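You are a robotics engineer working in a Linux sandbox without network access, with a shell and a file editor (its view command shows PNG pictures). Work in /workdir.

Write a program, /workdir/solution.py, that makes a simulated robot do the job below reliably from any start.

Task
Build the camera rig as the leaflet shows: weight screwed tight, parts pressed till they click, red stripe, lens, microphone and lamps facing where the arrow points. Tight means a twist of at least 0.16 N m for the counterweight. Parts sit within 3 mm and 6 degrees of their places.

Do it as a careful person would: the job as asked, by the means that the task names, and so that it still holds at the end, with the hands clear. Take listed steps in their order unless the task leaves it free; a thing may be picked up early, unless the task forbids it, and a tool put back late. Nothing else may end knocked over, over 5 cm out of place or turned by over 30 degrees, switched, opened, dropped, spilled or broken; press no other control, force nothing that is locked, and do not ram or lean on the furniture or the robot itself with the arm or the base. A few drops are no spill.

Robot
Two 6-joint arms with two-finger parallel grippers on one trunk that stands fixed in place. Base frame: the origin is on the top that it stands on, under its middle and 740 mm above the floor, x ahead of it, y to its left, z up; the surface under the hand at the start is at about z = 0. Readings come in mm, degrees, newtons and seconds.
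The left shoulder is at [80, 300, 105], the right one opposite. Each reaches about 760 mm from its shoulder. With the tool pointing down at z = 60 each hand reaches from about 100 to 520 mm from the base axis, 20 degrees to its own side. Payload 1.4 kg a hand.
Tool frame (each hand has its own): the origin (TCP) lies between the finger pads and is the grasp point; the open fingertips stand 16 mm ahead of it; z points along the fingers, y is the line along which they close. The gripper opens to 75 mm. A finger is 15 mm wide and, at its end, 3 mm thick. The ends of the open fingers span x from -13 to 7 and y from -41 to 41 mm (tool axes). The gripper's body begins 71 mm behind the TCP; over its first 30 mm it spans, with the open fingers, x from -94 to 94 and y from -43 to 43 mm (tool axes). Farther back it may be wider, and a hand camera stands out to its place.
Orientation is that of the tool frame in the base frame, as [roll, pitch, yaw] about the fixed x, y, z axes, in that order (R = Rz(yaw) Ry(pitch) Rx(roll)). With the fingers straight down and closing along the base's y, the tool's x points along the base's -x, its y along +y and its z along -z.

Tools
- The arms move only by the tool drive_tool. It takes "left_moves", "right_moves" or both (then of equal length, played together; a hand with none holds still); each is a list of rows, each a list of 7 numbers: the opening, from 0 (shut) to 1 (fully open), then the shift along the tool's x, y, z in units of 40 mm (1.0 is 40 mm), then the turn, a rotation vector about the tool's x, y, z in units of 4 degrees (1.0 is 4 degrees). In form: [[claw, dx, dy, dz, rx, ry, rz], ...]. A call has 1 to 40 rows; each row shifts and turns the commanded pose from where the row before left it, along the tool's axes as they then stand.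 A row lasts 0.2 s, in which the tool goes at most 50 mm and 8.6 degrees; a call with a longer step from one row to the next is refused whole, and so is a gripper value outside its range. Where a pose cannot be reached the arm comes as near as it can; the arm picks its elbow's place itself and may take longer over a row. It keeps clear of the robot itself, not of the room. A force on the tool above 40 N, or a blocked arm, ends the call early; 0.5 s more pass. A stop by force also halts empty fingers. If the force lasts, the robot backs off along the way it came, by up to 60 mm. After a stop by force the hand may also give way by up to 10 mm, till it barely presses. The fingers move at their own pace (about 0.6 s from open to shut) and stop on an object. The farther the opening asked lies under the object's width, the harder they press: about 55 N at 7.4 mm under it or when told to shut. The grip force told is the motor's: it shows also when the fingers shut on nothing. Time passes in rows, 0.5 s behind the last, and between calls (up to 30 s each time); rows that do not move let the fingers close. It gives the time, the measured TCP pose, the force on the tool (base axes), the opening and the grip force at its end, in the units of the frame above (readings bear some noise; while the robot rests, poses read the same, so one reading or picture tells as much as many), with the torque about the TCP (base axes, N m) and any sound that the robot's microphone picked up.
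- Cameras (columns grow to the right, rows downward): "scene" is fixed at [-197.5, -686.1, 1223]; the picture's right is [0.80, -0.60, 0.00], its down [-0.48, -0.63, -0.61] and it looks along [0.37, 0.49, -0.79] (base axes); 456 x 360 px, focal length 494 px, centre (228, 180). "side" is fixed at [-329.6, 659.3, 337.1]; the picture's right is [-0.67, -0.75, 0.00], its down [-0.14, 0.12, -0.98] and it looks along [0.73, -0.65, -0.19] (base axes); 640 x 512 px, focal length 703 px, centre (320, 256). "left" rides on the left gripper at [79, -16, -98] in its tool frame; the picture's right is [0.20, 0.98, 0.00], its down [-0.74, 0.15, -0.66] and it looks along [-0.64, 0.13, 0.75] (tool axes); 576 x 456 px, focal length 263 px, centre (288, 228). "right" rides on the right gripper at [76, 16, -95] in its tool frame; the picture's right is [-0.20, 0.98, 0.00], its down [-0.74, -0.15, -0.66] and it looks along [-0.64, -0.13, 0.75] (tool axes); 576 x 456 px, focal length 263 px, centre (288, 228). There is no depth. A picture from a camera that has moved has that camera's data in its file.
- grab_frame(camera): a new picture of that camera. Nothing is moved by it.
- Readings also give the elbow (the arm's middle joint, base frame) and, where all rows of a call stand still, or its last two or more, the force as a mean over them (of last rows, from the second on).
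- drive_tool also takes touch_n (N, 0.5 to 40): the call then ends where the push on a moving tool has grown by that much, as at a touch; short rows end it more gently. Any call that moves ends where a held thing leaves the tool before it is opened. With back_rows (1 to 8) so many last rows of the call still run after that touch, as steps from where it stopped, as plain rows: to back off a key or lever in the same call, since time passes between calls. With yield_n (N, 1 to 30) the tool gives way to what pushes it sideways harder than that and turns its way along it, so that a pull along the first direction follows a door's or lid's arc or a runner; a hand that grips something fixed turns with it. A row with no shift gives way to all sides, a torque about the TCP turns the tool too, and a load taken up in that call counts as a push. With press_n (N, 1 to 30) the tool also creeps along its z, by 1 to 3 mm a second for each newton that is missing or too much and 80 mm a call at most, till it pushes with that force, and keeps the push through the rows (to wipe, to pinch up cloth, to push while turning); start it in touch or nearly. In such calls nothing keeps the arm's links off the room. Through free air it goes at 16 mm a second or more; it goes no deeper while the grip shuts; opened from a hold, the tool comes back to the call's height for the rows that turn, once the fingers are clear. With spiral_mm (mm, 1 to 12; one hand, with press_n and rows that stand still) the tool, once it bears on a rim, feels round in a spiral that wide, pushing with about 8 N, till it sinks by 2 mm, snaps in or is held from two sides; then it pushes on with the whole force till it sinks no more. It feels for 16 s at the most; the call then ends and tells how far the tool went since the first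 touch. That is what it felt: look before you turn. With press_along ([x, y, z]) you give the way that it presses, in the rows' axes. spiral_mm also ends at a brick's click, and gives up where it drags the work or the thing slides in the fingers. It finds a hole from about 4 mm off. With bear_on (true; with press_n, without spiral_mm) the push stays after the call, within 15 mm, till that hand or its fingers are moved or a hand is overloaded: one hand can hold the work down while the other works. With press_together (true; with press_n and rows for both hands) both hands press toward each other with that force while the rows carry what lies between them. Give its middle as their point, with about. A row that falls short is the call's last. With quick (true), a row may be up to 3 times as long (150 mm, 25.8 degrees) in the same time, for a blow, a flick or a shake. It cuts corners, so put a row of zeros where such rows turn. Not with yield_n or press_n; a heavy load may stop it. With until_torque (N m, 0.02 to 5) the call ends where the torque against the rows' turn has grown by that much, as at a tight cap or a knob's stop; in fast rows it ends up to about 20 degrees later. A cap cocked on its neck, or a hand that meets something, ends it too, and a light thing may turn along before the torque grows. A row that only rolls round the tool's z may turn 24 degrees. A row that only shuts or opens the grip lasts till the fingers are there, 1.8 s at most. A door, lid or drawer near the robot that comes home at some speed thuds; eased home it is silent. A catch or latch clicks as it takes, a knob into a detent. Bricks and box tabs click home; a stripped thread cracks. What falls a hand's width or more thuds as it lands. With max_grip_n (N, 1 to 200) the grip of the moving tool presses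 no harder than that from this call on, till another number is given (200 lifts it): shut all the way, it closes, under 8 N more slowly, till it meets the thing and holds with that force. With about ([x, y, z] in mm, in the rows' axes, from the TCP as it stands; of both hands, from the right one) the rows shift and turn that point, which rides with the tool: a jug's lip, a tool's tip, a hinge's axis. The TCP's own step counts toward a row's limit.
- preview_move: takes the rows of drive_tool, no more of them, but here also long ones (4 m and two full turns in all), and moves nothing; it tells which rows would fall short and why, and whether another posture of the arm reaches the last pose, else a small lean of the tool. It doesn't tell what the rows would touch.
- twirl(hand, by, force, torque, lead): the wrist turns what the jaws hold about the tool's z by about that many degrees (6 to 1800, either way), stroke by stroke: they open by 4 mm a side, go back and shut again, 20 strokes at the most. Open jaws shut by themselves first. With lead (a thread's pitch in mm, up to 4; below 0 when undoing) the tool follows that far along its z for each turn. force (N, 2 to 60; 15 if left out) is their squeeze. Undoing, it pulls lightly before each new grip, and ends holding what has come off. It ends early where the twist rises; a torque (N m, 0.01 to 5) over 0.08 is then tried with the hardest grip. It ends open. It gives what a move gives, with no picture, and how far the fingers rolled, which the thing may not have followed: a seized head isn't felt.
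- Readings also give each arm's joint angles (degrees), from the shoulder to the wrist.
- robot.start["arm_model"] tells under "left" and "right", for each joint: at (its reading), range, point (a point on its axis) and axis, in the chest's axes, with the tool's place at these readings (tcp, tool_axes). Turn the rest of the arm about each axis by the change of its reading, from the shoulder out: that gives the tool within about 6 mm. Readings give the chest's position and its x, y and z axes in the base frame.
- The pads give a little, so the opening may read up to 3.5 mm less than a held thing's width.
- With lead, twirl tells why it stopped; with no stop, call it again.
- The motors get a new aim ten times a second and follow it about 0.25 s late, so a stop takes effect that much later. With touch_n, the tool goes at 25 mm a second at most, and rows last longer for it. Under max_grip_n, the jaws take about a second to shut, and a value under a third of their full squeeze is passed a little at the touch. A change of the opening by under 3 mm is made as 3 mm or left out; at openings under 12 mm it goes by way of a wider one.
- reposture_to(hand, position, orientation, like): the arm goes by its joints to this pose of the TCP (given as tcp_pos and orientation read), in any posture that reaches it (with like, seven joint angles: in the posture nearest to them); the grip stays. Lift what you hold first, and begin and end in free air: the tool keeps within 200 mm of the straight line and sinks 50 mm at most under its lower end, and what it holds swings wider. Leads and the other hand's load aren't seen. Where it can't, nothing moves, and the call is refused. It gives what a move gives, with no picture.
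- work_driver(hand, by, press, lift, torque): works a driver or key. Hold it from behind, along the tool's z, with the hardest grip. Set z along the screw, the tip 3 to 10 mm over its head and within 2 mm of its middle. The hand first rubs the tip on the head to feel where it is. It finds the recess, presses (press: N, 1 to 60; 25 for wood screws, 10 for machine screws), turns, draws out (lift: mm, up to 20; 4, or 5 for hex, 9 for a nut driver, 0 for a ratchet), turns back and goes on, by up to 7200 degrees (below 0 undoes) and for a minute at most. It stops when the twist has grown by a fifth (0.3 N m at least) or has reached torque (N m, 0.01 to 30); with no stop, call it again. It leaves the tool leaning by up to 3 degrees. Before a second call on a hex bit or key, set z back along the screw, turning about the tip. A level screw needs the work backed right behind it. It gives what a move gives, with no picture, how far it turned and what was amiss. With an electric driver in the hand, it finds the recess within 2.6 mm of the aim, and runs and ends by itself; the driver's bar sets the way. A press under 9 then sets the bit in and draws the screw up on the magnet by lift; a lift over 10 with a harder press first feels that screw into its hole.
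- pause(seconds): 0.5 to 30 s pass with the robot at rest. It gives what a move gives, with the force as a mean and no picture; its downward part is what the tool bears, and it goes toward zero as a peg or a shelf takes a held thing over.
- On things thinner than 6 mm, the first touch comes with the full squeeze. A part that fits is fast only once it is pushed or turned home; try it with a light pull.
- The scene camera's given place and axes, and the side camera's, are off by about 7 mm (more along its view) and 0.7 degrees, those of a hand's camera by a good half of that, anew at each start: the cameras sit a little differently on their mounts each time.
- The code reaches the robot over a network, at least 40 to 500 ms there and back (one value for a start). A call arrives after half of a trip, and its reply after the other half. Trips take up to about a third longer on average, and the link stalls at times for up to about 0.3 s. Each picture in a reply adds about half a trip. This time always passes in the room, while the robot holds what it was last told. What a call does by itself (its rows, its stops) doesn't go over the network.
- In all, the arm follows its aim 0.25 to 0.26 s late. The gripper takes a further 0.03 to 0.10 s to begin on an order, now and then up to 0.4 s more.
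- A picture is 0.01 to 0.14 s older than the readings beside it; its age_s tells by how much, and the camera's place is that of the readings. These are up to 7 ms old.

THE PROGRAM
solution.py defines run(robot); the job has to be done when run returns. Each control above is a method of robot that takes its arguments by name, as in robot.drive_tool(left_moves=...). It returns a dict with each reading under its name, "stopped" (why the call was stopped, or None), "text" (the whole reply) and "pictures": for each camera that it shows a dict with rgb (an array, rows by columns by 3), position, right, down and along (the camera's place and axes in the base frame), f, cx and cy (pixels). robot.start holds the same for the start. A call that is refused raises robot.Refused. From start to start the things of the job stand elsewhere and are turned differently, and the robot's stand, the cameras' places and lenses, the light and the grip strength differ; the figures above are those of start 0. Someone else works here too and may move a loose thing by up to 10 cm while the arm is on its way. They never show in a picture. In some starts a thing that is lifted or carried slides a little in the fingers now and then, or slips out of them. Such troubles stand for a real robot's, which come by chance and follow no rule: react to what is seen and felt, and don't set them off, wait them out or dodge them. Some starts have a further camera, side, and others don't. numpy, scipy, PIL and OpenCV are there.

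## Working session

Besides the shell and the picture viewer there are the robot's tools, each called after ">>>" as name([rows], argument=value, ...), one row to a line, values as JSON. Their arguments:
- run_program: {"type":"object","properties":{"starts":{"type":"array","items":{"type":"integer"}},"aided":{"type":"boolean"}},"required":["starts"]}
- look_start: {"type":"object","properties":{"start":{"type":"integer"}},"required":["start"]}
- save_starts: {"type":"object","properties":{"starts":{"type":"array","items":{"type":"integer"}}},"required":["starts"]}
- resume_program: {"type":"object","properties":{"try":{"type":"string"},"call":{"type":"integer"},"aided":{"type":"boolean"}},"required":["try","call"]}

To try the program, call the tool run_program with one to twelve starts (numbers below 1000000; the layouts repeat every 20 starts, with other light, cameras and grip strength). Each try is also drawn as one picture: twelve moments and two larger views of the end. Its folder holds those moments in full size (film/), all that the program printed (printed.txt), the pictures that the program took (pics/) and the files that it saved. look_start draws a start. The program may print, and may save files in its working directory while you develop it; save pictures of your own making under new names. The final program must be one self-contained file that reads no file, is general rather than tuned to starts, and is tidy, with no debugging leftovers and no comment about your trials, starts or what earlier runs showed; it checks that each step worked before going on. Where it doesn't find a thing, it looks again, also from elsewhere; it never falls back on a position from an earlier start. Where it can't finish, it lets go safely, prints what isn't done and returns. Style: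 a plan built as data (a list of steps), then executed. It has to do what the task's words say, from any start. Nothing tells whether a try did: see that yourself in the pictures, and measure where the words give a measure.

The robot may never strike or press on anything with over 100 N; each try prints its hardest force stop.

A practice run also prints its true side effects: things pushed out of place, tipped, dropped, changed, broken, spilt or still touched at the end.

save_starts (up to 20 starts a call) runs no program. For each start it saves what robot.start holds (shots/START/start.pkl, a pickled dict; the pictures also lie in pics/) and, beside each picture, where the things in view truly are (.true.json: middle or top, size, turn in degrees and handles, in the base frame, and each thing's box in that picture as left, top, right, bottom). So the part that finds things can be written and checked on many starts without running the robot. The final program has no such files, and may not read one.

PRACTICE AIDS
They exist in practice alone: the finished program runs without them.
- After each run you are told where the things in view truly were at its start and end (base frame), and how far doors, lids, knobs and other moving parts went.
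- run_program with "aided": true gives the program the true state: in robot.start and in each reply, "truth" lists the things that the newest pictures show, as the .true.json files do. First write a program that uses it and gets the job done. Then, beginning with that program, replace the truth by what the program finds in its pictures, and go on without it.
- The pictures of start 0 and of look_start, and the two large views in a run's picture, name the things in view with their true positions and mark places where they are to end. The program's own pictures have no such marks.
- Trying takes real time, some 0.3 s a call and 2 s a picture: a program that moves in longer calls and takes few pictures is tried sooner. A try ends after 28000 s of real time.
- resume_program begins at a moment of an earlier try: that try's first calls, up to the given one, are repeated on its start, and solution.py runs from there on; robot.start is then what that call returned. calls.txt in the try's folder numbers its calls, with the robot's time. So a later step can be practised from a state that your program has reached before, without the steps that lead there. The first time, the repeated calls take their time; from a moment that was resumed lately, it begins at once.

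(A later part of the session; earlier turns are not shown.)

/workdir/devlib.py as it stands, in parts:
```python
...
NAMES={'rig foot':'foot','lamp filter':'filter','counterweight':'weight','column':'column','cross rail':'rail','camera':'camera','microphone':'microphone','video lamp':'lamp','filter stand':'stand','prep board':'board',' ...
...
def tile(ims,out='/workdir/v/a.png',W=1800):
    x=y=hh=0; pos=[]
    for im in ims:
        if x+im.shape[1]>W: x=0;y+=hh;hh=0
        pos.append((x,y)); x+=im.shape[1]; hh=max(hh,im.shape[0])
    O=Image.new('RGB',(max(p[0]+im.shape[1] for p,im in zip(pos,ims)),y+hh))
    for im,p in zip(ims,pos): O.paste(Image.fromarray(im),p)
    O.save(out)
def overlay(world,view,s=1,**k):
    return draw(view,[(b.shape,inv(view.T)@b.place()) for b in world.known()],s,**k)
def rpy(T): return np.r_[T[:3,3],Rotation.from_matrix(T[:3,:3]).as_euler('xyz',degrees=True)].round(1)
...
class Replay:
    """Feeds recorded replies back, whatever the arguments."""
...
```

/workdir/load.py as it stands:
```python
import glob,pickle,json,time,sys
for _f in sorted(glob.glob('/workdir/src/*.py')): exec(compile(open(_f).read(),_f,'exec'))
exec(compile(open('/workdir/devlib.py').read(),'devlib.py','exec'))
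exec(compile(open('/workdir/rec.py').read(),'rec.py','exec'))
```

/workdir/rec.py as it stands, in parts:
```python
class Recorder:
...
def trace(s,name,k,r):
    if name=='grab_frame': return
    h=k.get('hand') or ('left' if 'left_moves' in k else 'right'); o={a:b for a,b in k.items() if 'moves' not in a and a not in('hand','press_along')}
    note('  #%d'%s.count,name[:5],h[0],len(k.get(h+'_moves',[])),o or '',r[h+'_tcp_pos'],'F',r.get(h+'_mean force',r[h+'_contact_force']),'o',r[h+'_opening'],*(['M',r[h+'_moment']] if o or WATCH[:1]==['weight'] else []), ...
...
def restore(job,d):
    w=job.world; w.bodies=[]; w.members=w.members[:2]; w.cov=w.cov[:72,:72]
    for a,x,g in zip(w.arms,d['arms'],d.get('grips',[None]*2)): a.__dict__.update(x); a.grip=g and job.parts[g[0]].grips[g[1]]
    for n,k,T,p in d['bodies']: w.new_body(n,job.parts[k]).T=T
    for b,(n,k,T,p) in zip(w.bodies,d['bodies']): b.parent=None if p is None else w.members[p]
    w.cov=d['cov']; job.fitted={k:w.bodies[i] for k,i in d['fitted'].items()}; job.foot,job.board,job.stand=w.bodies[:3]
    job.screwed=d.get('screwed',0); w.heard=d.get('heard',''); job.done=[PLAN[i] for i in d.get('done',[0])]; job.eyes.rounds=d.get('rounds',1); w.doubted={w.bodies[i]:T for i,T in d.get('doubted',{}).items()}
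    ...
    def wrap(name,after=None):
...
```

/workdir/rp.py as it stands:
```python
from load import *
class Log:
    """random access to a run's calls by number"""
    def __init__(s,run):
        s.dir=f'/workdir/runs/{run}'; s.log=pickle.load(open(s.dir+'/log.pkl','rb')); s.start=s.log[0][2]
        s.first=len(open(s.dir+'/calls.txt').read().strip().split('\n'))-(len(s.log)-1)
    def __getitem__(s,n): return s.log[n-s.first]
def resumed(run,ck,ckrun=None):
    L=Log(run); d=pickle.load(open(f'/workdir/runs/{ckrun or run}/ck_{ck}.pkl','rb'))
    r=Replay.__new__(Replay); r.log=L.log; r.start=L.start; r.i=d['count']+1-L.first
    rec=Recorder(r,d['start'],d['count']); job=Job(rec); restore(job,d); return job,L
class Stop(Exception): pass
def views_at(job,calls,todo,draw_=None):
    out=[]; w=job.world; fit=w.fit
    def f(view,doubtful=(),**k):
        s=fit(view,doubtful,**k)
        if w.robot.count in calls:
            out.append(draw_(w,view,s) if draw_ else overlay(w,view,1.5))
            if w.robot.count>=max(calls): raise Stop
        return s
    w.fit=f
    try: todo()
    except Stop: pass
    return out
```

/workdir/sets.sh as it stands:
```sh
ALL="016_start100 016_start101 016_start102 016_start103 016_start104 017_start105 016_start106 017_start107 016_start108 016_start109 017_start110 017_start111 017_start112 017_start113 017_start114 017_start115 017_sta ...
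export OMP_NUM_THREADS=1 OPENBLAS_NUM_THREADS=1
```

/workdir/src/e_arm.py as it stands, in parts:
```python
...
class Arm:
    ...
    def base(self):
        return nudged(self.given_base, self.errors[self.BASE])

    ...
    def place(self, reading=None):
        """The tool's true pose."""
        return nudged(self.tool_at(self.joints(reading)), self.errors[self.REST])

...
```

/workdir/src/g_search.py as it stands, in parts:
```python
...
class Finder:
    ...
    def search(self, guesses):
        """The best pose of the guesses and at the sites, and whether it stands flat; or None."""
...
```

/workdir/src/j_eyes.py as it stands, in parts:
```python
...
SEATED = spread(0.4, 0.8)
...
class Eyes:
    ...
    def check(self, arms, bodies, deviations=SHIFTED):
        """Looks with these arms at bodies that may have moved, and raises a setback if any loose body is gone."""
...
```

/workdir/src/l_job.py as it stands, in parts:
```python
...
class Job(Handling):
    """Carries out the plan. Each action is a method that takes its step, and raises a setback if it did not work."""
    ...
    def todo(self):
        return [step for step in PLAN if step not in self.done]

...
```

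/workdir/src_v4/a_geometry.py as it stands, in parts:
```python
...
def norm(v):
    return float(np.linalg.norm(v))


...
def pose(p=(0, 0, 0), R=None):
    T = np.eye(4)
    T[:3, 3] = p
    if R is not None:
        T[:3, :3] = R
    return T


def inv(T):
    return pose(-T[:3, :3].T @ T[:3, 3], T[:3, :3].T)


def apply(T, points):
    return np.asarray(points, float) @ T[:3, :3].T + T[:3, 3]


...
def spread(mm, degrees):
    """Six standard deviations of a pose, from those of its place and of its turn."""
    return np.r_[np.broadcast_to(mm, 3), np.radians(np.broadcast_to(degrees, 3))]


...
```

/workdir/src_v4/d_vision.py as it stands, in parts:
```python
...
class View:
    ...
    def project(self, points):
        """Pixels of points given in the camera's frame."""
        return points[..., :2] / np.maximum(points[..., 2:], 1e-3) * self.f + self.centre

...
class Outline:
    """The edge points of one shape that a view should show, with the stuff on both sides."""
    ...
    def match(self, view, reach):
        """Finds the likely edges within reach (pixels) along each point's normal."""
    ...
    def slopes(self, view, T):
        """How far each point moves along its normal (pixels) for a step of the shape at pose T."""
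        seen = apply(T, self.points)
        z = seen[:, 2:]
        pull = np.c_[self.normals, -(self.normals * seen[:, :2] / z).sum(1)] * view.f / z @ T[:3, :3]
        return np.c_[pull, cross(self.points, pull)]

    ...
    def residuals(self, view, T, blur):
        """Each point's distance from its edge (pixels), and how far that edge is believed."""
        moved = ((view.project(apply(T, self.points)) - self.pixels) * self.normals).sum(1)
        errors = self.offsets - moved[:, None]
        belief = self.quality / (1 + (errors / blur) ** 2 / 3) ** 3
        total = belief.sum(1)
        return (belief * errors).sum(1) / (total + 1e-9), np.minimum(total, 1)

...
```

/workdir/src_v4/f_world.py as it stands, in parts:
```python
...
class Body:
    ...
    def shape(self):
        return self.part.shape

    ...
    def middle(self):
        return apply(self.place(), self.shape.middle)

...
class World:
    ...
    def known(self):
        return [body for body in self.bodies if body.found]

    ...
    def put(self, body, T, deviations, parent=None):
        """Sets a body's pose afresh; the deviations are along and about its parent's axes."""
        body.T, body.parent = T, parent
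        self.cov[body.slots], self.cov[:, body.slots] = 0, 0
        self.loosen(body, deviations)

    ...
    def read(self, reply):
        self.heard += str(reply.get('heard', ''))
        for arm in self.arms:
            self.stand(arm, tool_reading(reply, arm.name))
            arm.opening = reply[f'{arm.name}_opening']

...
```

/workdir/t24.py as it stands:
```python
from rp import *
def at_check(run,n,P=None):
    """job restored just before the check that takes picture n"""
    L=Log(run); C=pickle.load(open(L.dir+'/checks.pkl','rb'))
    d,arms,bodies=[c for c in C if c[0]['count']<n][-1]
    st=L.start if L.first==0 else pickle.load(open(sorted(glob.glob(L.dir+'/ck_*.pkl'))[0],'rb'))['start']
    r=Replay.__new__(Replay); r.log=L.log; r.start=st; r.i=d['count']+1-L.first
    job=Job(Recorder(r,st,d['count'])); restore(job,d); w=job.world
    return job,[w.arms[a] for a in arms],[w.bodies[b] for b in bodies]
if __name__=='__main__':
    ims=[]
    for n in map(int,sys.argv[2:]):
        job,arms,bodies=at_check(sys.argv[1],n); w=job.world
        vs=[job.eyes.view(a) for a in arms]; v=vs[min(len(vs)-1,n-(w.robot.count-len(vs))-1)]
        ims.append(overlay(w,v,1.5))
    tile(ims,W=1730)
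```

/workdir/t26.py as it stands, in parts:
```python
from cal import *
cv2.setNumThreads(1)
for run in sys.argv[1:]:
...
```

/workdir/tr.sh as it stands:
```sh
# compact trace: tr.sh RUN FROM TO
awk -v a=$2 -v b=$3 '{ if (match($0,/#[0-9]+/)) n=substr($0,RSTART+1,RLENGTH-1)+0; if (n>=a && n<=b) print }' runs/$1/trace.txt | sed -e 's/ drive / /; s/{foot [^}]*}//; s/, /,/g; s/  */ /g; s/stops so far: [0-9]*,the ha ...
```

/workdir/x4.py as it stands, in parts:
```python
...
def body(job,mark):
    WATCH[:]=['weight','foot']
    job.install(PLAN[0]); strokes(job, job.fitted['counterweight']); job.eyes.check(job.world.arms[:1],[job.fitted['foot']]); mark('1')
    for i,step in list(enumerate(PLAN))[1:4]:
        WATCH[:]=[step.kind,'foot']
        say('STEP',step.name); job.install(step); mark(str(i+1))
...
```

```bash
cd /workdir && cat > t42.py <<'EOF'
"""relative error at the end of the last settle before going down: truth and estimate of the held part against its base (base axes)"""
from t24 import *
import re, cal, load
cv2.setNumThreads(1)
for run in sys.argv[1:]:
    L=Log(run); C=pickle.load(open(L.dir+'/checks.pkl','rb')); lines=open(L.dir+'/trace.txt').read().split('\n')
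    for i,l in enumerate(lines):
        if 'ENTERED' not in l: continue
        j=max(k for k in range(i) if 'CHECK' in lines[k]); n=int(re.search(r'#(\d+)',lines[j-1]).group(1))
        calls=[(int(m.group(1)),int(m.group(2)),'spiral' in x) for x in lines[j:i] for m in [re.search(r'#(\d+) drive . (\d+)',x)] if m]
        down=next(c for c,rows,sp in calls if rows>=4 and not sp)
        d,arms,bodies=[c for c in C if c[0]['count']<n][-1]
        r=Replay.__new__(Replay); r.log=L.log; r.start=L.start; r.i=d['count']+1
        job=Job(Recorder(r,L.start,d['count'])); restore(job,d); w=job.world; body=w.bodies[bodies[0]]
        if body.name not in KINDS: continue
        job.eyes.check([w.arms[a] for a in arms],[body]); rep=L.log[down-1][2]; w.read(rep)
        step=job.todo()[0]; base=job.fitted[step.onto]
        def tr(b):
            c=[t for t in rep['truth'] if NAMES.get(t['name'])==b.name]; t=min(c,key=lambda t:norm(b.middle()-t['centre'])); return t
        a,b=tr(body),tr(base); S=base.place()@step.seat
        est=body.place()[:3,3]-S[:3,3]; err=(body.middle()-base.middle())-(np.array(a['centre'])-b['centre']); per=360/max(len(base.part.symmetries),len(body.part.symmetries))
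        y=lambda T:np.degrees(np.arctan2(T[1,0],T[0,0])); wrap=lambda v:(v+per/2)%per-per/2
        print(run[-3:],down,body.name[:4],body.parent.name[0],'est',est[:2].round(1),'err',err.round(1),'=> true',(est-err)[:2].round(1),'yaw est %.1f true %d tilt %d/%d'%(wrap(y(body.place())-y(S)),wrap(a['yaw']-b['yaw']),a['tilt'],b['tilt']),'DIRECT' if not any(c[2] for c in calls) else 'rim',flush=True)
EOF
sed -i 's/^cv2.setNumThreads(1)/cv2.setNumThreads(1); KINDS=("rail",)/' t42.py; . ./sets.sh; (python t42.py 018_start12{0,1,2,3} > o1.txt 2>&1 & python t42.py 018_start12{4,5,7,8,9} > o2.txt 2>&1; wait; cat o1.txt o2.txt)
```

```text
120 184 rail r est [-0.1  0.3] err [-1.6 -0.2  1.4] => true [1.5 0.5] yaw est 0.1 true -3 tilt 1/0 rim
120 202 rail r est [-0.1 -0.7] err [-1.  -1.1  1. ] => true [0.9 0.4] yaw est 0.0 true -3 tilt 0/0 rim
120 269 rail l est [-0.4 -0.3] err [-1.1 -0.2 -0.5] => true [ 0.7 -0.1] yaw est -0.3 true -3 tilt 1/0 rim
121 257 rail r est [-0.2  0.2] err [-1.   2.4  0.8] => true [ 0.8 -2.1] yaw est 0.0 true 0 tilt 1/0 rim
121 274 rail r est [ 0.1 -0.2] err [-1.4  2.  -0.4] => true [ 1.6 -2.2] yaw est 0.1 true 0 tilt 0/0 rim
121 345 rail l est [0.2 0.2] err [-0.5  1.2 -0.4] => true [ 0.7 -1. ] yaw est -0.1 true 0 tilt 1/0 rim
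122 194 rail r est [-0.4 -0.2] err [-0.6  0.3  0.3] => true [ 0.2 -0.5] yaw est -0.4 true -4 tilt 2/0 rim
Traceback (most recent call last):
  File "/workdir/t42.py", line 16, in <module>
    job.eyes.check([w.arms[a] for a in arms],[body]); rep=L.log[down-1][2]; w.read(rep)
                                                                            ~~~~~~^^^^^
  File "/workdir/src/f_world.py", line 115, in read
    self.stand(arm, tool_reading(reply, arm.name))
                    ~~~~~~~~~~~~^^^^^^^^^^^^^^^^^
  File "/workdir/src/e_arm.py", line 107, in tool_reading
    R = Rotation.from_euler('xyz', reply[f'{hand}_orientation'], degrees=True).as_matrix()
                                   ~~~~~^^^^^^^^^^^^^^^^^^^^^^^
KeyError: 'left_orientation'
124 273 rail r est [-0.5  0.2] err [-0.9  1.3  0.2] => true [ 0.4 -1.1] yaw est -0.1 true -1 tilt 1/0 DIRECT
125 247 rail l est [-0.   0.5] err [-2.1 -1.9  1.2] => true [2.1 2.4] yaw est -0.0 true 2 tilt 1/0 rim
125 264 rail l est [-0. -0.] err [-2.  -0.5  0.6] => true [2.  0.5] yaw est -0.1 true 2 tilt 1/0 rim
125 333 rail r est [-0.2  0.1] err [-2.1  2.2  0.2] => true [ 1.9 -2.1] yaw est 0.1 true 2 tilt 1/0 rim
125 350 rail r est [-0.1  0. ] err [-1.2  0.1  0.2] => true [ 1.1 -0.1] yaw est -0.2 true 2 tilt 1/0 DIRECT
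127 191 rail l est [0.1 0.3] err [ 1.4  0.8 -0.3] => true [-1.3 -0.5] yaw est -0.1 true -3 tilt 2/0 DIRECT
128 189 rail l est [-0.3 -0. ] err [-1.2 -0.1  0.1] => true [0.9 0.1] yaw est -0.0 true 3 tilt 1/0 DIRECT
129 195 rail l est [ 0.2 -0.5] err [-1.6 -0.6  0.4] => true [1.8 0.1] yaw est 0.1 true 4 tilt 1/0 rim
129 213 rail l est [-0.6 -0.3] err [-1.9 -1.6  0.2] => true [1.3 1.4] yaw est -0.2 true 4 tilt 2/0 rim
```

```bash
cd /workdir && cat > t43.py <<'EOF'
"""zoomed overlays after a check: run n kind [size]"""
from t24 import *
cv2.setNumThreads(1)
run,n,kind=sys.argv[1],int(sys.argv[2]),sys.argv[3]; half=int(sys.argv[4]) if len(sys.argv)>4 else 70; s=430/half
job,arms,bodies=at_check(run,n); w=job.world
vs=job.eyes.check(arms,bodies); ims=[]
b=min((b for b in w.known() if b.name==kind),key=lambda b:norm(b.middle()-arms[0].place()[:3,3]))
for x in (job.foot,b,*bodies): print(x.name,rpy(x.place()),np.sqrt(w.cov.diagonal()[x.slots]*np.r_[1,1,1,3283,3283,3283]).round(2))
for v in vs:
    u=v.project(apply(inv(v.T),apply(b.place(),b.shape.middle+(0,0,float(sys.argv[5]) if len(sys.argv)>5 else 0)))[None])[0]; h,wd=v.blind.shape; x,y=np.clip(wd-u[0],half,wd-half),np.clip(h-u[1],half,h-half)
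    ims.append(overlay(w,v,s,box=(x-half,y-half,x+half,y+half)))
tile(ims,W=1730)
EOF
. ./sets.sh; python t43.py 018_start120 182 column 70 30
```

```text
foot [318.2 -71.3   9.8  -0.    0.1 -89.7] [0.68 0.65 0.13 0.06 0.06 0.16]
column [303.1 -71.6  27.2  -0.6   0.5 -90.5] [0.31 0.33 0.25 0.42 0.31 0.6 ]
rail [301.6 -71.9 140.   -2.4   0.7 -89.6] [0.48 0.4  0.65 0.3  0.14 0.36]
```

View /workdir/v/a.png

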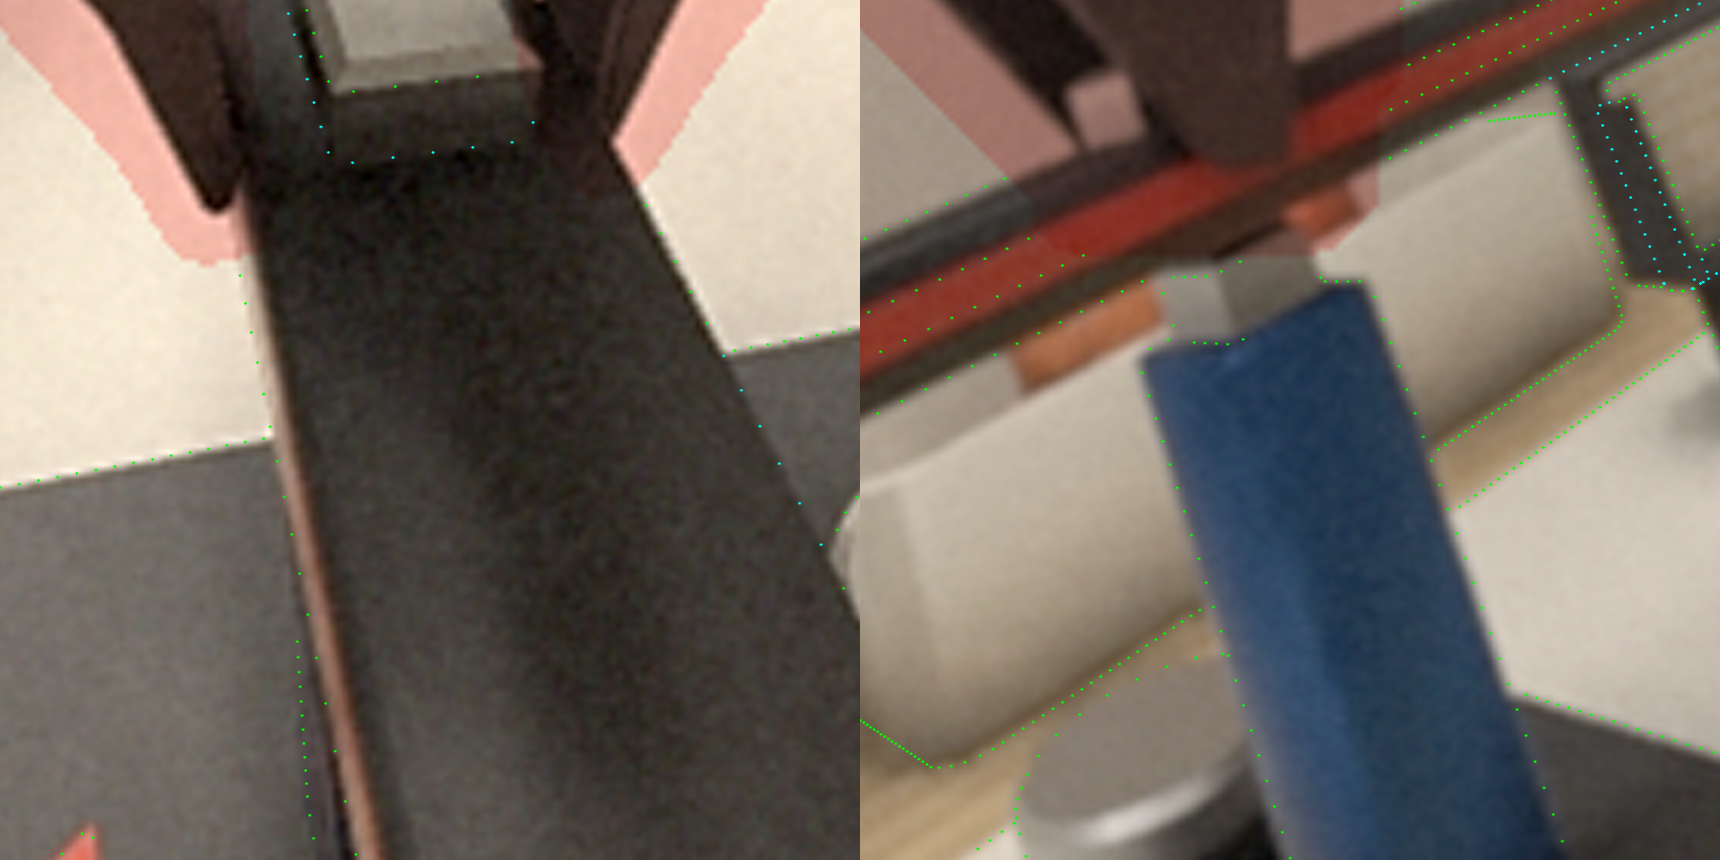

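```bash
cd /workdir && sed -n '/^class Outline/,$p' src/d_vision.py
```

```text
class Outline:
    """The edge points of one shape that a view should show, with the stuff on both sides."""

    def __init__(self, view, scene, k, creases=False, most=400):
        shape, T = scene[k]
        sight = shape.points - inv(T)[:3, 3]
        left, right = (shape.left * sight).sum(1) < 0, (shape.right * sight).sum(1) < 0
        rim = left != right
        index = np.flatnonzero(rim | (creases & left & right & shape.sharp))
        pixels = view.project(apply(T, shape.points[index]))
        index = index[view.sees(pixels) & (apply(T, shape.points[index])[:, 2] > 20)]
        stride = int(np.ceil(max(len(index), 1) / most))
        index = index[::stride]
        rim, outward = rim[index], unit(shape.left[index] + shape.right[index])
        across = unit(cross(shape.tangents[index], sight[index]))
        across *= np.where((across * outward).sum(1) < 0, -1, 1)[:, None]
        points = shape.points[index] + shape.rounding[index, None] * np.where(rim[:, None], across, outward)
        seen = apply(T, points)
        pixels = view.project(seen)
        normals = unit((across @ T[:3, :3].T)[:, :2])
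        length = np.linalg.norm(view.project(seen + shape.tangents[index] @ T[:3, :3].T) - pixels, axis=1)
        n, own = len(index), shape.owner[index]
        rays = view.rays(np.concatenate([pixels, pixels - 1.2 * normals, pixels + 1.5 * normals]))
        depth, stuff = cast(rays, scene, (k, np.r_[own, np.full(n, -1), np.where(rim, own, -1)]))
        depth, stuff = depth.reshape(3, n) - seen[:, 2], stuff.reshape(3, n)
        keep = (depth[0] > -0.7) & (depth[2] > -5) & view.sees(pixels)
        keep &= (stuff[1] == shape.stuff[own]) | (depth[1] > 5)
        self.index, self.points, self.pixels = index[keep], points[keep], pixels[keep]
        self.normals, self.inner, self.outer = normals[keep], shape.stuff[own][keep], stuff[2][keep]
        self.weight = np.minimum(length * shape.length[index] * stride / 3, 1.5)[keep]
        self.contrast = PALETTE[self.outer] - PALETTE[self.inner]
        self.faint = np.linalg.norm(self.contrast, axis=1) < 30
        self.weight *= np.where(self.faint, 0.25, 1)

    def match(self, view, reach):
        """Finds the likely edges within reach (pixels) along each point's normal."""
        steps = np.arange(-reach - 2, reach + 2.01, 0.5)
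        line = self.pixels[:, None] + steps[None, :, None] * self.normals[:, None]
        along = self.normals[:, None, ::-1] * [1, -1]
        colours = sum(view.sample(line + s * along) for s in (-1, 0, 1)) / 3
        slope = colours[:, 2:] - colours[:, :-2]
        size = np.maximum(np.linalg.norm(self.contrast, axis=1), 30)[:, None]
        rise = (slope * self.contrast[:, None]).sum(2) / size
        either = self.faint | (self.inner == STUFF['steel']) | (self.outer == STUFF['steel'])
        rise = np.where(self.faint[:, None], np.abs(slope.sum(2)) / 1.7, rise)
        full = np.where(either, 0.08, 0.13)[:, None] * size + 4
        tint = self.contrast - self.contrast.mean(1, keepdims=True)
        tinted = np.linalg.norm(tint, axis=1) > 0.6 * np.maximum(size[:, 0], 70)
        rise[tinted], full[tinted] = (slope * unit(tint)[:, None]).sum(2)[tinted], 7
        before, peak, after = rise[:, :-2], rise[:, 1:-1], rise[:, 2:]
        crest = (peak > before) & (peak >= after) & (peak > 0.25 * full + 1) & view.sees(line[:, 2:-2], 1)
        quality = np.where(crest, np.minimum(peak / full, 1) * (0.4 + 0.6 * peak / (rise.max(1)[:, None] + 1e-3)), 0)
        place = steps[2:-2] + 0.25 * (before - after) / np.minimum(before - 2 * peak + after, -1e-6)
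        best = np.argsort(-quality, 1)[:, :4]
        self.quality = np.take_along_axis(quality, best, 1)
        self.offsets = np.where(self.quality > 0, np.take_along_axis(place, best, 1), 0)

    def slopes(self, view, T):
        """How far each point moves along its normal (pixels) for a step of the shape at pose T."""
        seen = apply(T, self.points)
        z = seen[:, 2:]
        pull = np.c_[self.normals, -(self.normals * seen[:, :2] / z).sum(1)] * view.f / z @ T[:3, :3]
        return np.c_[pull, cross(self.points, pull)]

    def doubt(self, view, T, cov):
        """The outline's standard deviation in pixels, given that of the pose."""
        J = self.slopes(view, T)
        return float(np.sqrt(np.average(((J @ cov) * J).sum(1), weights=self.weight)))

    def residuals(self, view, T, blur):
        """Each point's distance from its edge (pixels), and how far that edge is believed."""
        moved = ((view.project(apply(T, self.points)) - self.pixels) * self.normals).sum(1)
        errors = self.offsets - moved[:, None]
        belief = self.quality / (1 + (errors / blur) ** 2 / 3) ** 3
        total = belief.sum(1)
        return (belief * errors).sum(1) / (total + 1e-9), np.minimum(total, 1)

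    def evidence(self, view, T, blur, radius):
        """Information matrix and pull on the pose. However many edges, they only tell so much."""
        residual, belief = self.residuals(view, T, blur)
        J, weight = self.slopes(view, T), self.weight * belief / blur ** 2
        H, g = J.T @ (J * weight[:, None]), J.T @ (weight * residual)
        floor = 0.3 * (blur / 0.7) ** 1.5 * max(1, norm(T[:3, 3]) / 300)
        damping = np.linalg.inv(np.eye(6) + H * np.repeat([floor, floor / radius], 3) ** 2)
        return damping @ H, damping @ g

    def support(self, view, T):
        """The length of outline that should show clearly, and the share of it that does."""
        weight = self.weight * np.where(self.faint, 0.1, 1)
        belief = self.residuals(view, T, 1.6)[1]
        return float(weight.sum()), float(weight @ np.minimum(2 * belief, 1) / weight.sum())
```

```bash
cd /workdir && cat > /tmp/p4.py <<'EOF'
from ed import *
rep('src/d_vision.py','''        """Information matrix and pull on the pose. However many edges, they only tell so much."""
        residual, belief = self.residuals(view, T, blur)
        J, weight = self.slopes(view, T), self.weight * belief / blur ** 2
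        H, g = J.T @ (J * weight[:, None]), J.T @ (weight * residual)
''','''        """Information matrix and pull on the pose.

        However many edges, they only tell so much; and light and blur may swell or shrink the whole outline."""
        residual, belief = self.residuals(view, T, blur)
        J, weight = self.slopes(view, T), self.weight * belief / blur ** 2
        swelling = weight @ J / (weight.sum() + SWELL ** -2)
        H = J.T @ (J * weight[:, None]) - np.outer(swelling, weight @ J)
        g = J.T @ (weight * residual) - swelling * (weight @ residual)
''')
rep('src/d_vision.py','class Outline:','SWELL = 0.6\n\n\nclass Outline:')
EOF
python /tmp/p4.py; cat > t44.py <<'EOF'
"""line-up errors with the seated parts reset to their nominal seats: variant runs..."""
from t24 import *
import re, load, collections
cv2.setNumThreads(1)
variant=sys.argv[1]; load.SWELL=0.6 if 's' in variant else 1e-3
for run in sys.argv[2:]:
    L=Log(run); C=pickle.load(open(L.dir+'/checks.pkl','rb')); lines=open(L.dir+'/trace.txt').read().split('\n'); seen=collections.Counter()
    for i,l in enumerate(lines):
        if 'ENTERED' not in l: continue
        j=max(k for k in range(i) if 'CHECK' in lines[k]); n=int(re.search(r'#(\d+)',lines[j-1]).group(1))
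        n0=int(re.search(r'#(\d+)',[x for x in lines[:i] if 'LEG line_up' in x][-1]).group(1))
        cs=[c for c in C if n0<=c[0]['count']<n]; d=cs[0][0]
        r=Replay.__new__(Replay); r.log=L.log; r.start=L.start
        job=Job(Recorder(r,L.start,d['count'])); restore(job,d); w=job.world; body=w.bodies[cs[-1][2][0]]; step=job.todo()[0]
        seen[step.name]+=1
        if body.name not in os.environ.get('K','rail') or seen[step.name]>2: continue
        for s in job.done:
            if s.action=='press' and 'k' not in variant: w.put(job.fitted[s.name],s.seat,spread((.3,.3,.3),(.25,.25,1.5)) if 'p' in variant else SEATED,job.fitted[s.onto])
        r.i=d['count']+1
        for d,arms,bodies in cs:
            while r.i<=d['count']:
                if L.log[r.i][0]!='grab_frame': w.read(L.log[r.i][2])
                r.i+=1
            views=job.eyes.check([w.arms[a] for a in arms],[w.bodies[b] for b in bodies])
        rep=L.log[n][2]; base=job.fitted[step.onto]
        def tr(b):
            c=[t for k in (n,n-1,n-2) for t in L.log[k][2]['truth'] if NAMES.get(t['name'])==b.name]; return min(c,key=lambda t:norm(b.middle()-t['centre']))
        a,b=tr(body),tr(base); y=lambda T:np.degrees(np.arctan2(T[1,0],T[0,0])); wrap=lambda v:(v+45)%90-45
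        err=(body.middle()-base.middle())-(np.array(a['centre'])-b['centre'])
        if base.name=='column': err+=(base.middle()-apply(base.place(),(0,0,100)))*(1,1,0)
        sw=[]
        for v in views:
            B=w.known(); sc=[(x.shape,inv(v.T)@x.place()) for x in B]
            for k,x in enumerate(B):
                o=Outline(v,sc,k)
                if x.part.exact and o.weight.sum()>15:
                    o.match(v,4); res,bel=o.residuals(v,sc[k][1],1.2); wt=o.weight*bel
                    if wt.sum()>10: sw.append((x.name,float(wt@res/wt.sum()),float(norm(apply(sc[k][1],x.shape.middle))/v.f)))
        print(json.dumps([run[-3:],n,body.name,err.round(2).tolist(),round(float(wrap(y(body.place())-y(base.place())-a['yaw']+b['yaw'])),1),sw]),flush=True)
EOF
cat > t45.py <<'EOF'
import json,sys,numpy as np,collections
np.set_printoptions(precision=2,suppress=True)
for f in sys.argv[1:]:
    R=[json.loads(l) for l in open(f) if l.startswith('[')]; sw=collections.defaultdict(list)
    for k in dict.fromkeys(r[2] for r in R):
        E=np.array([r[3]+[r[4]] for r in R if r[2]==k]); print(f,k,len(E),'mean',E.mean(0),'rms',np.sqrt((E**2).mean(0)),'max xy %.1f'%np.hypot(E[:,0],E[:,1]).max())
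    for r in R:
        for n,px,s in r[5]: sw[n].append((px,px*s))
print('swell px/mm',{n:np.median(v,0).round(2).tolist() for n,v in sw.items()})
EOF
. ./sets.sh; R="018_start120 018_start121 018_start122 018_start123 018_start124 018_start125 018_start127 018_start128 018_start129"; (python t44.py n $R > v/e_n.txt 2>&1; python t44.py p $R > v/e_p.txt 2>&1) & (python t44.py s $R > v/e_s.txt 2>&1;  python t44.py sp $R > v/e_sp.txt 2>&1); wait; python t45.py v/e_n.txt v/e_p.txt v/e_s.txt v/e_sp.txt; grep -v "^\[" v/e_sp.txt | tail -3
```

```text
swell px/mm {}
    if body.name not in os.environ.get('K','rail') or seen[step.name]>2: continue
                        ^^
NameError: name 'os' is not defined. Did you mean: 'cs'? Or did you forget to import 'os'?
```

```bash
cd /workdir && sed -i 's/^import re, load, collections/import re, load, collections, os/' t44.py; . ./sets.sh; R="018_start120 018_start121 018_start122 018_start123 018_start124 018_start125 018_start127 018_start128 018_start129"; (python t44.py n $R > v/e_n.txt 2>&1; python t44.py p $R > v/e_p.txt 2>&1) & (python t44.py s $R > v/e_s.txt 2>&1;  python t44.py sp $R > v/e_sp.txt 2>&1); wait; python t45.py v/e_n.txt v/e_p.txt v/e_s.txt v/e_sp.txt; grep -v "^\[" v/e_sp.txt | tail -3
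```

```text
Still running in the background as job /tmp/bash_jobs.1000/bdbfe6af1de8 (pid 6556).
```

```bash
cd /workdir && n=$(grep -m1 "STEP press camera" runs/018_start129/trace.txt | grep -o "[0-9]*$"); m=$(grep -m1 "STEP press micro" runs/018_start129/trace.txt | grep -o "[0-9]*$"); bash tr.sh 018_start129 $((m-24)) $m 190 | grep -v look; grep -h "LEG\|SETB" runs/018_start129/trace.txt | tail -n 12 | cut -c1-100 | head -5;  grep -h "LEG\|SETB" runs/018_start126/trace.txt | cut -c1-100 | head -4; grep -h "LEG\|SETB" runs/018_start123/trace.txt | tail -n 12 | cut -c1-100 | head -6
```

```text
 CHECK foot moved [-0.1,0.0,-0.0,-0.0,0.0,0.1] est [316.9,30.0,27.2,-0.1,0.1,-89.9] true [318.0,30.0,28.0] y -90.0 t 0
 LEG press_on_top camera #260
 #261 r 40 [235.4,-500.8,238.5] F [1.6,-1.5,2.0] o 0.0 {came 284 29 181 y-89 t0} 
 #262 r 2 [235.4,-500.8,238.5] F [0.8,-1.06,1.52] o 0.0 {came 284 29 181 y-89 t0} 
 #263 l 29 [301.4,31.2,269.4] F [2.9,-0.8,2.2] o 0.0 {came 284 29 181 y-89 t0} 
 CHECK foot moved [0.0,-0.1,0.0,-0.0,0.0,-0.0] est [316.8,30.0,27.2,-0.1,0.1,-89.9] true [318.0,30.0,28.0] y -90.0 t 0
 #265 l 6 [302.2,32.1,247.2] F [1.8,-1.1,2.0] o 0.0 {came 284 29 181 y-89 t0} 
 #266 l 1 [301.8,32.2,247.7] F [-2.6,1.9,-4.5] o 0.0 {came 284 29 181 y-89 t0} 
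 #267 l 1 [302.1,30.8,247.5] F [-2.2,2.9,-3.1] o 0.0 {came 284 29 181 y-89 t0} 
 #268 l 2 [301.5,29.5,245.0] F [0.8,0.8,2.3] o 0.0 {came 284 29 181 y-89 t0} 
 #269 l 2 [302.4,29.2,241.7] F [3.0,-1.5,3.6] o 0.0 {came 284 29 181 y-89 t0} 
 #270 l 2 [302.7,29.5,241.2] F [0.8,-0.4,5.6] o 0.0 {came 284 29 181 y-89 t0} 
 #271 l 2 [302.8,29.4,240.6] F [-1.1,2.2,8.2] o 0.0 {came 284 29 181 y-89 t0} 
 #272 l 2 [302.5,28.1,240.1] F [-3.1,5.7,5.1] o 0.0 {came 285 28 181 y-89 t1} 
 #273 l 2 [302.6,27.5,239.6] F [-3.3,4.4,11.3] o 0.0 {came 285 28 181 y-89 t1} 
 #274 l 2 [302.3,27.4,239.4] F [-1.6,5.7,12.6] o 0.0 {came 285 28 181 y-89 t1} 
 #275 l 2 [302.6,27.8,238.9] F [-3.5,5.4,11.8] o 0.0 {came 285 28 181 y-89 t1} 
 #276 l 2 [302.7,27.5,237.6] F [-1.7,6.1,15.5] o 0.0 {came 285 28 181 y-89 t1} 
 #277 l 2 [303.2,27.2,235.2] F [-4.5,4.8,11.9] o 0.0 {came 285 28 181 y-89 t1} 
 #278 l 2 [303.2,27.0,234.8] F [-4.0,5.7,17.5] o 0.0 {came 285 28 181 y-89 t1} 
 #279 l 2 [303.3,27.5,234.4] F [-3.2,5.3,19.2] o 0.0 {came 285 28 181 y-89 t1} 
 #280 l 2 [303.4,27.8,233.3] F [-4.6,8.1,18.2] o 0.0 {came 285 28 181 y-89 t1} 
 #281 l 2 [302.3,29.2,231.3] F [-5.1,8.1,19.8] o 0.0 heard: snap {came 284 29 180 y-89 t0} 
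 #282 l 4 [303.4,26.6,239.7] F [-1.9,4.7,1.8] o 0.0 {came 284 29 180 y-89 t0} 
 #283 l 3 [301.6,32.5,262.1] F [-3.0,1.6,-3.8] o 0.0 {came 284 29 180 y-89 t0} 
CHECKPOINT #283
STEP press microphone #283
 LEG take microphone left grip 0 tilt 45 cost 2.8 last #283
 LEG line_up lamp right grip 0 tilt 45 cost 1.4 last #321
 LEG take lamp right grip 1 tilt 105 cost 13.2  #341
SETBACK #350 Setback('no way was found to bring the second lamp')
SETBACK #378 Setback('no way was found to bring the second lamp')
SETBACK #408 Setback('no way was found to bring the second lamp')
 LEG take weight left grip 0 tilt 15 cost 2.5 last #40
 LEG line_up weight left grip 0 tilt 14 cost 1.7 last #48
SETBACK #66 Setback('no way was found to bring the counterweight')
SETBACK #107 Setback('no way was found to bring the counterweight')
 LEG take lamp right grip 3 tilt 75 cost 13.2  #451
 LEG put_down lamp right grip 3 tilt 76 cost 8.7  #461
SETBACK #461 Setback('no clear way for the right arm')
SETBACK #493 Setback('no way was found to bring the second lamp')
SETBACK #529 Setback('no way was found to bring the second lamp')
SETBACK #563 Setback('no way was found to bring the second lamp')
```

```bash
cd /workdir && python - <<'EOF'
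import pickle
L=pickle.load(open('/workdir/runs/018_start129/log.pkl','rb')); last=None
for i,(n,k,r) in enumerate(L):
    for t in r.get('truth') or []:
        if t['name']=='camera' and i>283:
            s=(t['centre'],t['tilt'])
            if last is None or max(abs(a-b) for a,b in zip(s[0],last[0]))>1.5: print(i,n,s); last=s
EOF
bash tr.sh 018_start126 44 66 200 | grep -v "look r"; cat /tmp/bash_jobs.1000/bdbfe6af1de8/stdout
```

```text
284 drive_tool ([284.0, 29.0, 180.0], 0)
539 drive_tool ([284.0, 37.0, 187.0], 8)
 #44 l 5 [190.2,-101.5,30.3] F [-0.5,-0.5,0.6] o 59.5 M [0.02,-0.01,0.04] {weig 193 -94 23 y-29 t19} 
 #45 l 1 [190.0,-101.4,28.5] F [0.8,-2.2,0.6] o 59.5 M [0.01,0.07,-0.03] {weig 193 -94 23 y-29 t19} 
 #46 l 1 {'max_grip_n': 200} [189.5,-100.9,28.2] F [-1.23,1.98,0.41] o 47.7 M [-0.08,-0.06,0.01] {weig 193 -95 23 y-29 t19} 
 #47 l 4 [190.2,-100.3,49.8] F [-2.3,3.5,-7.8] o 47.7 M [-0.13,0.07,-0.05] {weig 194 -95 44 y-29 t19} 
 #48 look l foot:115/0.98 boar:148/0.67 stan:99/0.68 filt:34/0.95 filt:23/0.87 colu:11/1.00 rail:27/1.00 lamp:94/0.96 micr:50/0.93
 #48 look l foot:113/0.98 boar:148/0.71 stan:98/0.66 filt:34/0.92 filt:23/0.85 colu:11/1.00 rail:26/1.00 lamp:93/0.98 micr:53/0.93 weig:61/0.85 | dweig [-0.2,-0.1,0.0,-0.1,0.3,-0.1]
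 CHECK weight moved [-1.2,0.8,2.0,0.8,1.2,-0.1] est [194.2,-95.7,42.9,-12.2,-11.6,49.3] true [194.0,-95.0,44.0] y -29.0 t 19
 LEG line_up weight left grip 0 tilt 14 cost 1.7 last #48
 #49 l 36 [373.5,68.2,80.3] F [-3.0,3.5,-4.9] o 47.7 M [-0.05,-0.06,0.04] {weig 377 69 80 y-165 t4} 
 #50 r 40 [176.6,27.1,165.1] F [-1.9,3.4,1.9] o 0.0 M [-0.04,0.1,0.02] {weig 377 69 80 y-165 t4} 
 #51 r 4 [207.3,-5.3,138.0] F [-2.0,3.7,0.6] o 0.0 M [-0.05,0.07,0.04] {weig 377 69 80 y-165 t4} 
 #52 look l foot:215/0.99 boar:198/1.00 colu:9/0.19 rail:222/0.78 lamp:27/0.84
 #53 look l foot:215/0.99 boar:198/1.00 colu:9/0.11 rail:221/0.78 lamp:28/0.85 weig:54/0.48 | dweig [0.0,-0.0,-0.0,-0.0,-0.0,-0.0]
 CHECK foot moved [0.1,-0.1,-0.0,0.0,0.0,0.0] est [319.9,70.0,27.0,-0.1,-0.1,-89.9] true [320.0,70.0,28.0] y -90.0 t 0
 CHECK weight moved [0.1,-0.1,0.4,-1.1,-0.8,-0.0] est [377.4,68.5,79.8,-2.2,-2.4,-89.7] true [377.0,69.0,80.0] y -165.0 t 4
 #54 l 5 [377.4,68.7,61.3] F [-1.5,1.9,-3.9] o 47.7 M [-0.06,0.05,-0.01] {weig 382 71 61 y-165 t1} 
 #55 look l foot:223/0.97 boar:199/1.00 rail:266/0.71 lamp:19/0.79
 #56 look l foot:199/0.91 boar:186/1.00 rail:95/0.74 lamp:19/0.79 weig:52/0.07 | dweig [-0.0,0.0,0.0,0.0,-0.0,-0.0]
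 CHECK weight moved [-39.2,38.4,33.2,-1.9,-2.0,0.1] est [421.1,109.8,93.5,-2.7,-2.3,-89.8] true [382.0,71.0,61.0] y -165.0 t 1
 #57 l 17 [357.3,49.0,46.3] F [1.6,6.1,12.1] o 47.7 M [-0.22,0.16,0.0] {weig 364 53 51 y-167 t21} 
 #58 l 9 [352.2,43.5,42.7] F [4.3,2.7,23.4] o 47.7 M [0.26,-0.16,0.07] {weig 361 48 49 y-166 t17} 
 #59 l 7 [347.4,38.9,36.7] F [6.2,6.4,28.4] o 47.7 M [0.42,0.05,-0.05] {weig 358 44 46 y-166 t8} 
 #60 look l foot:185/0.32 boar:76/0.42 rail:151/0.03 lamp:21/0.09
 #60 look l foot:192/0.93 boar:108/0.42 rail:138/0.47 lamp:22/1.00
 #61 look l foot:194/0.98 boar:113/1.00 rail:136/0.80 lamp:22/1.00 weig:52/0.01 | dweig [-0.0,0.0,0.0,-0.0,0.0,0.0]
 CHECK weight moved [-0.0,0.0,0.0,-0.0,0.0,0.0] est [394.0,78.1,85.8,4.0,4.1,-90.9] true [358.0,44.0,46.0] y -166.0 t 8
 #62 l 7 [352.3,45.7,42.8] F [-0.5,1.5,6.7] o 47.7 M [-0.01,0.12,-0.07] stops so far: 1 | STOP 7: the arm was blocked (hand on something outside) {weig 359 49 47 y-168 t10} 
 #63 l 9 [349.8,44.2,39.7] F [2.7,7.3,17.3] o 47.7 M [0.15,-0.07,-0.16] stops so far: 1 {weig 358 50 46 y-165 t8} 
 #64 l 8 [347.5,42.4,37.7] F [9.1,9.3,28.2] o 47.7 M [0.46,0.34,-0.24] stops so far: 1 {weig 358 49 46 y-166 t8} 
 #65 look l foot:183/0.38 boar:111/0.87 rail:138/0.41 lamp:17/0.40
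 #65 look l foot:185/0.97 boar:109/1.00 rail:142/0.80 lamp:13/1.00
 #66 look l foot:186/0.97 boar:111/1.00 rail:154/0.81 lamp:13/1.00 weig:52/0.01 | dweig [-0.0,0.0,0.0,-0.0,0.0,0.0]
 CHECK weight moved [0.3,-0.2,-3.7,-1.1,-1.1,-0.0] est [393.0,81.3,84.0,4.3,4.9,-91.4] true [358.0,49.0,46.0] y -166.0 t 8
SETBACK #66 Setback('no way was found to bring the counterweight')
RECOVER #66 ['weight']
```

```bash
cd /workdir && bash tr.sh 018_start129 536 540 150 | grep -v look; n=$(grep -m1 "STEP slide first" runs/018_start124/trace.txt | grep -o "[0-9]*$"); bash tr.sh 018_start124 $n $((n+11)) 200; cat /tmp/bash_jobs.1000/bdbfe6af1de8/stdout
```

```text
 #537 r 33 [268.1,-86.7,270.5] F [-0.6,0.9,-1.8] o 27.6 {lamp 270 -71 238 y-103 t154} 
 #539 r 40 [351.4,-366.3,204.7] F [-3.3,0.7,-4.3] o 27.6 heard: pop {lamp 364 -348 177 y163 t130} 
 #540 r 4 [367.1,-316.8,263.4] F [-2.0,0.2,-4.8] o 27.6 {lamp 380 -293 241 y171 t116} 
 #462 look r foot:119/0.98 boar:32/1.00 colu:83/0.61 rail:220/0.95 came:106/0.94 lamp:230/0.95 lamp:145/0.98 micr:42/0.87 weig:29/0.56
 #462 look l foot:54/1.00 boar:110/1.00 came:70/1.00 lamp:41/0.96 micr:55/0.95 weig:58/0.76
 #462 look r foot:119/0.98 boar:32/1.00 colu:83/0.61 rail:220/0.95 came:106/0.95 lamp:230/0.96 lamp:145/0.98 micr:42/0.87 weig:29/0.54
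 CHECK foot moved [0.1,-0.0,-0.0,-0.0,0.0,-0.0] est [268.3,-17.8,26.9,-0.0,0.2,-90.1] true [268.0,-20.0,28.0] y -90.0 t 0
CHECKPOINT #462
STEP slide first filter #462
 LEG take filter right grip 0 tilt 8 cost 11.6 #462
 #463 l 25 [236.7,511.0,234.2] F [-0.7,-0.5,0.7] o 35.2 {filt 223 -310 49 y-90 t0} 
 #464 r 39 [269.2,-322.6,131.1] F [-1.6,1.0,-1.2] o 26.0 {filt 273 -310 49 y-90 t0} 
 #465 look r boar:209/0.99 stan:182/0.91 filt:51/0.80 filt:40/0.76
 #465 look r boar:209/1.00 stan:183/0.91 filt:51/0.81 filt:40/0.77
 CHECK filter moved [0.7,-0.3,0.2,-0.0,-0.0,-0.1] est [271.6,-309.8,46.7,-0.3,-0.6,90.1] true [273.0,-310.0,49.0] y -90.0 t 0
 #466 r 3 [268.4,-318.9,97.1] F [-0.2,-1.6,1.3] o 26.0 {filt 273 -310 49 y-90 t0} 
 #467 r 6 [269.0,-315.7,76.7] F [0.0,-1.7,1.9] o 26.0 {filt 273 -310 49 y-90 t0} 
 #468 r 1 {'max_grip_n': 200} [268.5,-315.6,76.5] F [0.01,-0.15,0.04] o 3.2 M [-0.02,0.05,0.03] {filt 272 -310 49 y-90 t1} 
 #469 r 4 [268.4,-314.8,89.7] F [-0.1,-0.6,-3.2] o 3.2 {filt 272 -310 62 y-90 t1} 
 #470 r 3 [268.7,-315.9,113.4] F [0.4,0.7,-2.9] o 3.2 {filt 272 -310 86 y-89 t0} 
 #471 look r boar:221/1.00 stan:161/0.89 filt:54/0.86
 #471 look r boar:222/1.00 stan:161/0.89 filt:54/0.87 filt:39/1.00 | dfilt [0.1,-0.5,-0.2,-0.3,0.2,0.2]
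 CHECK filter moved [1.1,-0.1,6.5,-0.1,0.6,0.3] est [271.5,-308.5,90.0,-0.3,0.0,90.5] true [272.0,-310.0,86.0] y -89.0 t 0
 LEG hand_over filter right grip 0 tilt 8 cost 11.2 #471
 #472 r 20 [375.8,3.9,415.5] F [-2.6,-1.7,-2.4] o 3.2 {filt 393 26 398 y-27 t79} 
 #473 l 37 [395.4,54.4,462.8] F [1.1,-1.4,1.2] o 24.4 {filt 392 26 398 y-27 t79} 
```

```bash
cd /workdir && bash tr.sh 018_start124 474 482 170; grep -h "LEG\|SETB" runs/018_start124/trace.txt | tail -n 16 | cut -c1-75 | tr '\n' ';'; cat /tmp/bash_jobs.1000/bdbfe6af1de8/stdout; wc -l v/e_*.txt
```

```text
 #474 look l 
 #474 look l filt:43/0.88 | dfilt [0.3,-0.3,0.0,-0.2,-0.3,0.2]
 CHECK filter moved [-0.5,1.5,-3.0,1.3,0.9,-0.3] est [391.2,28.0,399.0,-77.0,24.7,152.3] true [392.0,26.0,398.0] y -27.0 t 79
 #475 l 3 [392.5,63.0,437.5] F [-4.1,1.1,1.6] o 24.2 {filt 394 25 393 y-26 t78} 
 #476 l 5 [393.1,59.9,431.3] F [-0.2,2.4,3.1] o 23.9 {filt 396 23 389 y-27 t77} 
 #477 l 9 [393.3,60.9,411.1] F [-1.7,2.9,6.5] o 23.7 {filt 400 19 379 y-27 t75} 
 #478 l 4 [396.9,57.7,404.3] F [-1.6,2.1,7.4] o 23.7 {filt 402 17 375 y-27 t74} 
 #479 l 2 [398.4,56.4,400.2] F [-2.3,0.5,7.7] o 23.7 {filt 403 16 372 y-27 t73} 
 #480 l 1 {'max_grip_n': 200} [401.5,53.6,392.7] F [-1.28,0.8,5.75] o 0.0 M [-0.06,0.19,-0.05] {filt 403 17 374 y-27 t74} 
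 #481 l 1 [399.0,56.1,398.3] F [-2.38,2.2,6.55] o 24.4 {filt 404 15 370 y-27 t73} 
 #482 l 3 [408.2,50.6,401.3] F [-4.4,7.1,2.6] o 24.4 {filt 412 11 372 y-29 t73} 
 LEG take lamp left grip 0 tilt 45 cost 3.5 last #433; LEG line_up lamp left grip 0 tilt 45 cost 1.7 last #442; LEG take filter right grip 0 tilt 8 cost 11.6  #462; LEG hand_over filter right grip 0 tilt 8 cost 11.2  #471;SETBACK #483 Setback('the fingers shut to 0.0 mm on the filter'); LEG hand_over filter right grip 0 tilt 9 cost 10.9  #513;SETBACK #525 Setback('the fingers shut to 0.0 mm on the filter'); LEG hand_over filter right grip 0 tilt 6 cost 11.1  #562;SETBACK #574 Setback('the fingers shut to 0.0 mm on the filter'); LEG hand_over filter right grip 0 tilt 6 cost 11.2  #610;SETBACK #621 Setback('no way was found to bring the first filter');SETBACK #660 Setback('no way was found to bring the first filter'); LEG take lamp left grip 0 tilt 45 cost 2.4 last #697; LEG line_up lamp left grip 0 tilt 44 cost 0.9 last #704;SETBACK #720 Setback('no way was found to bring the first filter');SETBACK #722 Setback('the filter slipped out of the fingers');    9 v/e_n.txt
    5 v/e_p.txt
    9 v/e_s.txt
    5 v/e_sp.txt
   28 total
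```

```bash
cd /workdir && kill -- -$(cat /tmp/bash_jobs.1000/bdbfe6af1de8/pid); sed -i 's/^import re, load, collections, os/import re, load, collections, os, cal/' t44.py; cat rp.py | head -12; . ./sets.sh; for r in 120 121 122 125 127 128; do echo -n "$r: "; sed -n '/STEP slide first/,$p' runs/018_start$r/trace.txt | grep "LEG [th]\|LEG put\|SETB" | cut -c1-70 | sed 's/ LEG//; s/filter //; s/ cost / c/' | tr '\n' ';'; echo; done; time python t44.py sp 018_start120 | cut -c1-70
```

```text
from load import *
class Log:
    """random access to a run's calls by number"""
    def __init__(s,run):
        s.dir=f'/workdir/runs/{run}'; s.log=pickle.load(open(s.dir+'/log.pkl','rb')); s.start=s.log[0][2]
        s.first=len(open(s.dir+'/calls.txt').read().strip().split('\n'))-(len(s.log)-1)
    def __getitem__(s,n): return s.log[n-s.first]
def resumed(run,ck,ckrun=None):
    L=Log(run); d=pickle.load(open(f'/workdir/runs/{ckrun or run}/ck_{ck}.pkl','rb'))
    r=Replay.__new__(Replay); r.log=L.log; r.start=L.start; r.i=d['count']+1-L.first
    rec=Recorder(r,d['start'],d['count']); job=Job(rec); restore(job,d); return job,L
class Stop(Exception): pass
120:  take right grip 1 tilt 45 c4.1 last #578; take right grip 2 tilt 30 c7.7  #620; hand_over right grip 2 tilt 30 c6.6  #629;
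121:  take right grip 1 tilt 45 c5.2 last #563; take right grip 2 tilt 52 c8.8  #604;SETBACK #607 Setback('the is not where it was'); take right grip 2 tilt 45 c9.5  #646; hand_over right grip 2 tilt 45 c7.9  #654;
122:  take right grip 1 tilt 45 c4.3 last #412; take right grip 2 tilt 38 c7.7  #447; hand_over right grip 2 tilt 39 c7.0  #458; hand_over right grip 2 tilt 43 c6.3  #461; hand_over right grip 2 tilt 62 c6.1  #465; hand_over right grip 2 tilt 38 c7.0  #470;
125:  take right grip 1 tilt 45 c4.6 last #583; take right grip 2 tilt 38 c8.0  #625; hand_over right grip 2 tilt 37 c7.0  #635;
127:  take right grip 0 tilt 52 c5.5 last #355; take right grip 2 tilt 52 c8.8  #397; hand_over right grip 2 tilt 53 c7.1  #406;
128:  take left grip 1 tilt 60 c3.7 last #375; take left grip 1 tilt 52 c4.0 last #418;
["120", 182, "rail", [-0.29, -1.03, 0.59], 3.5, [["foot", 0.0994908747
["120", 200, "rail", [-1.12, -1.26, 0.95], 2.6, [["foot", 0.1635030458
real	0m8.383s
user	0m7.873s
sys	0m0.412s
```

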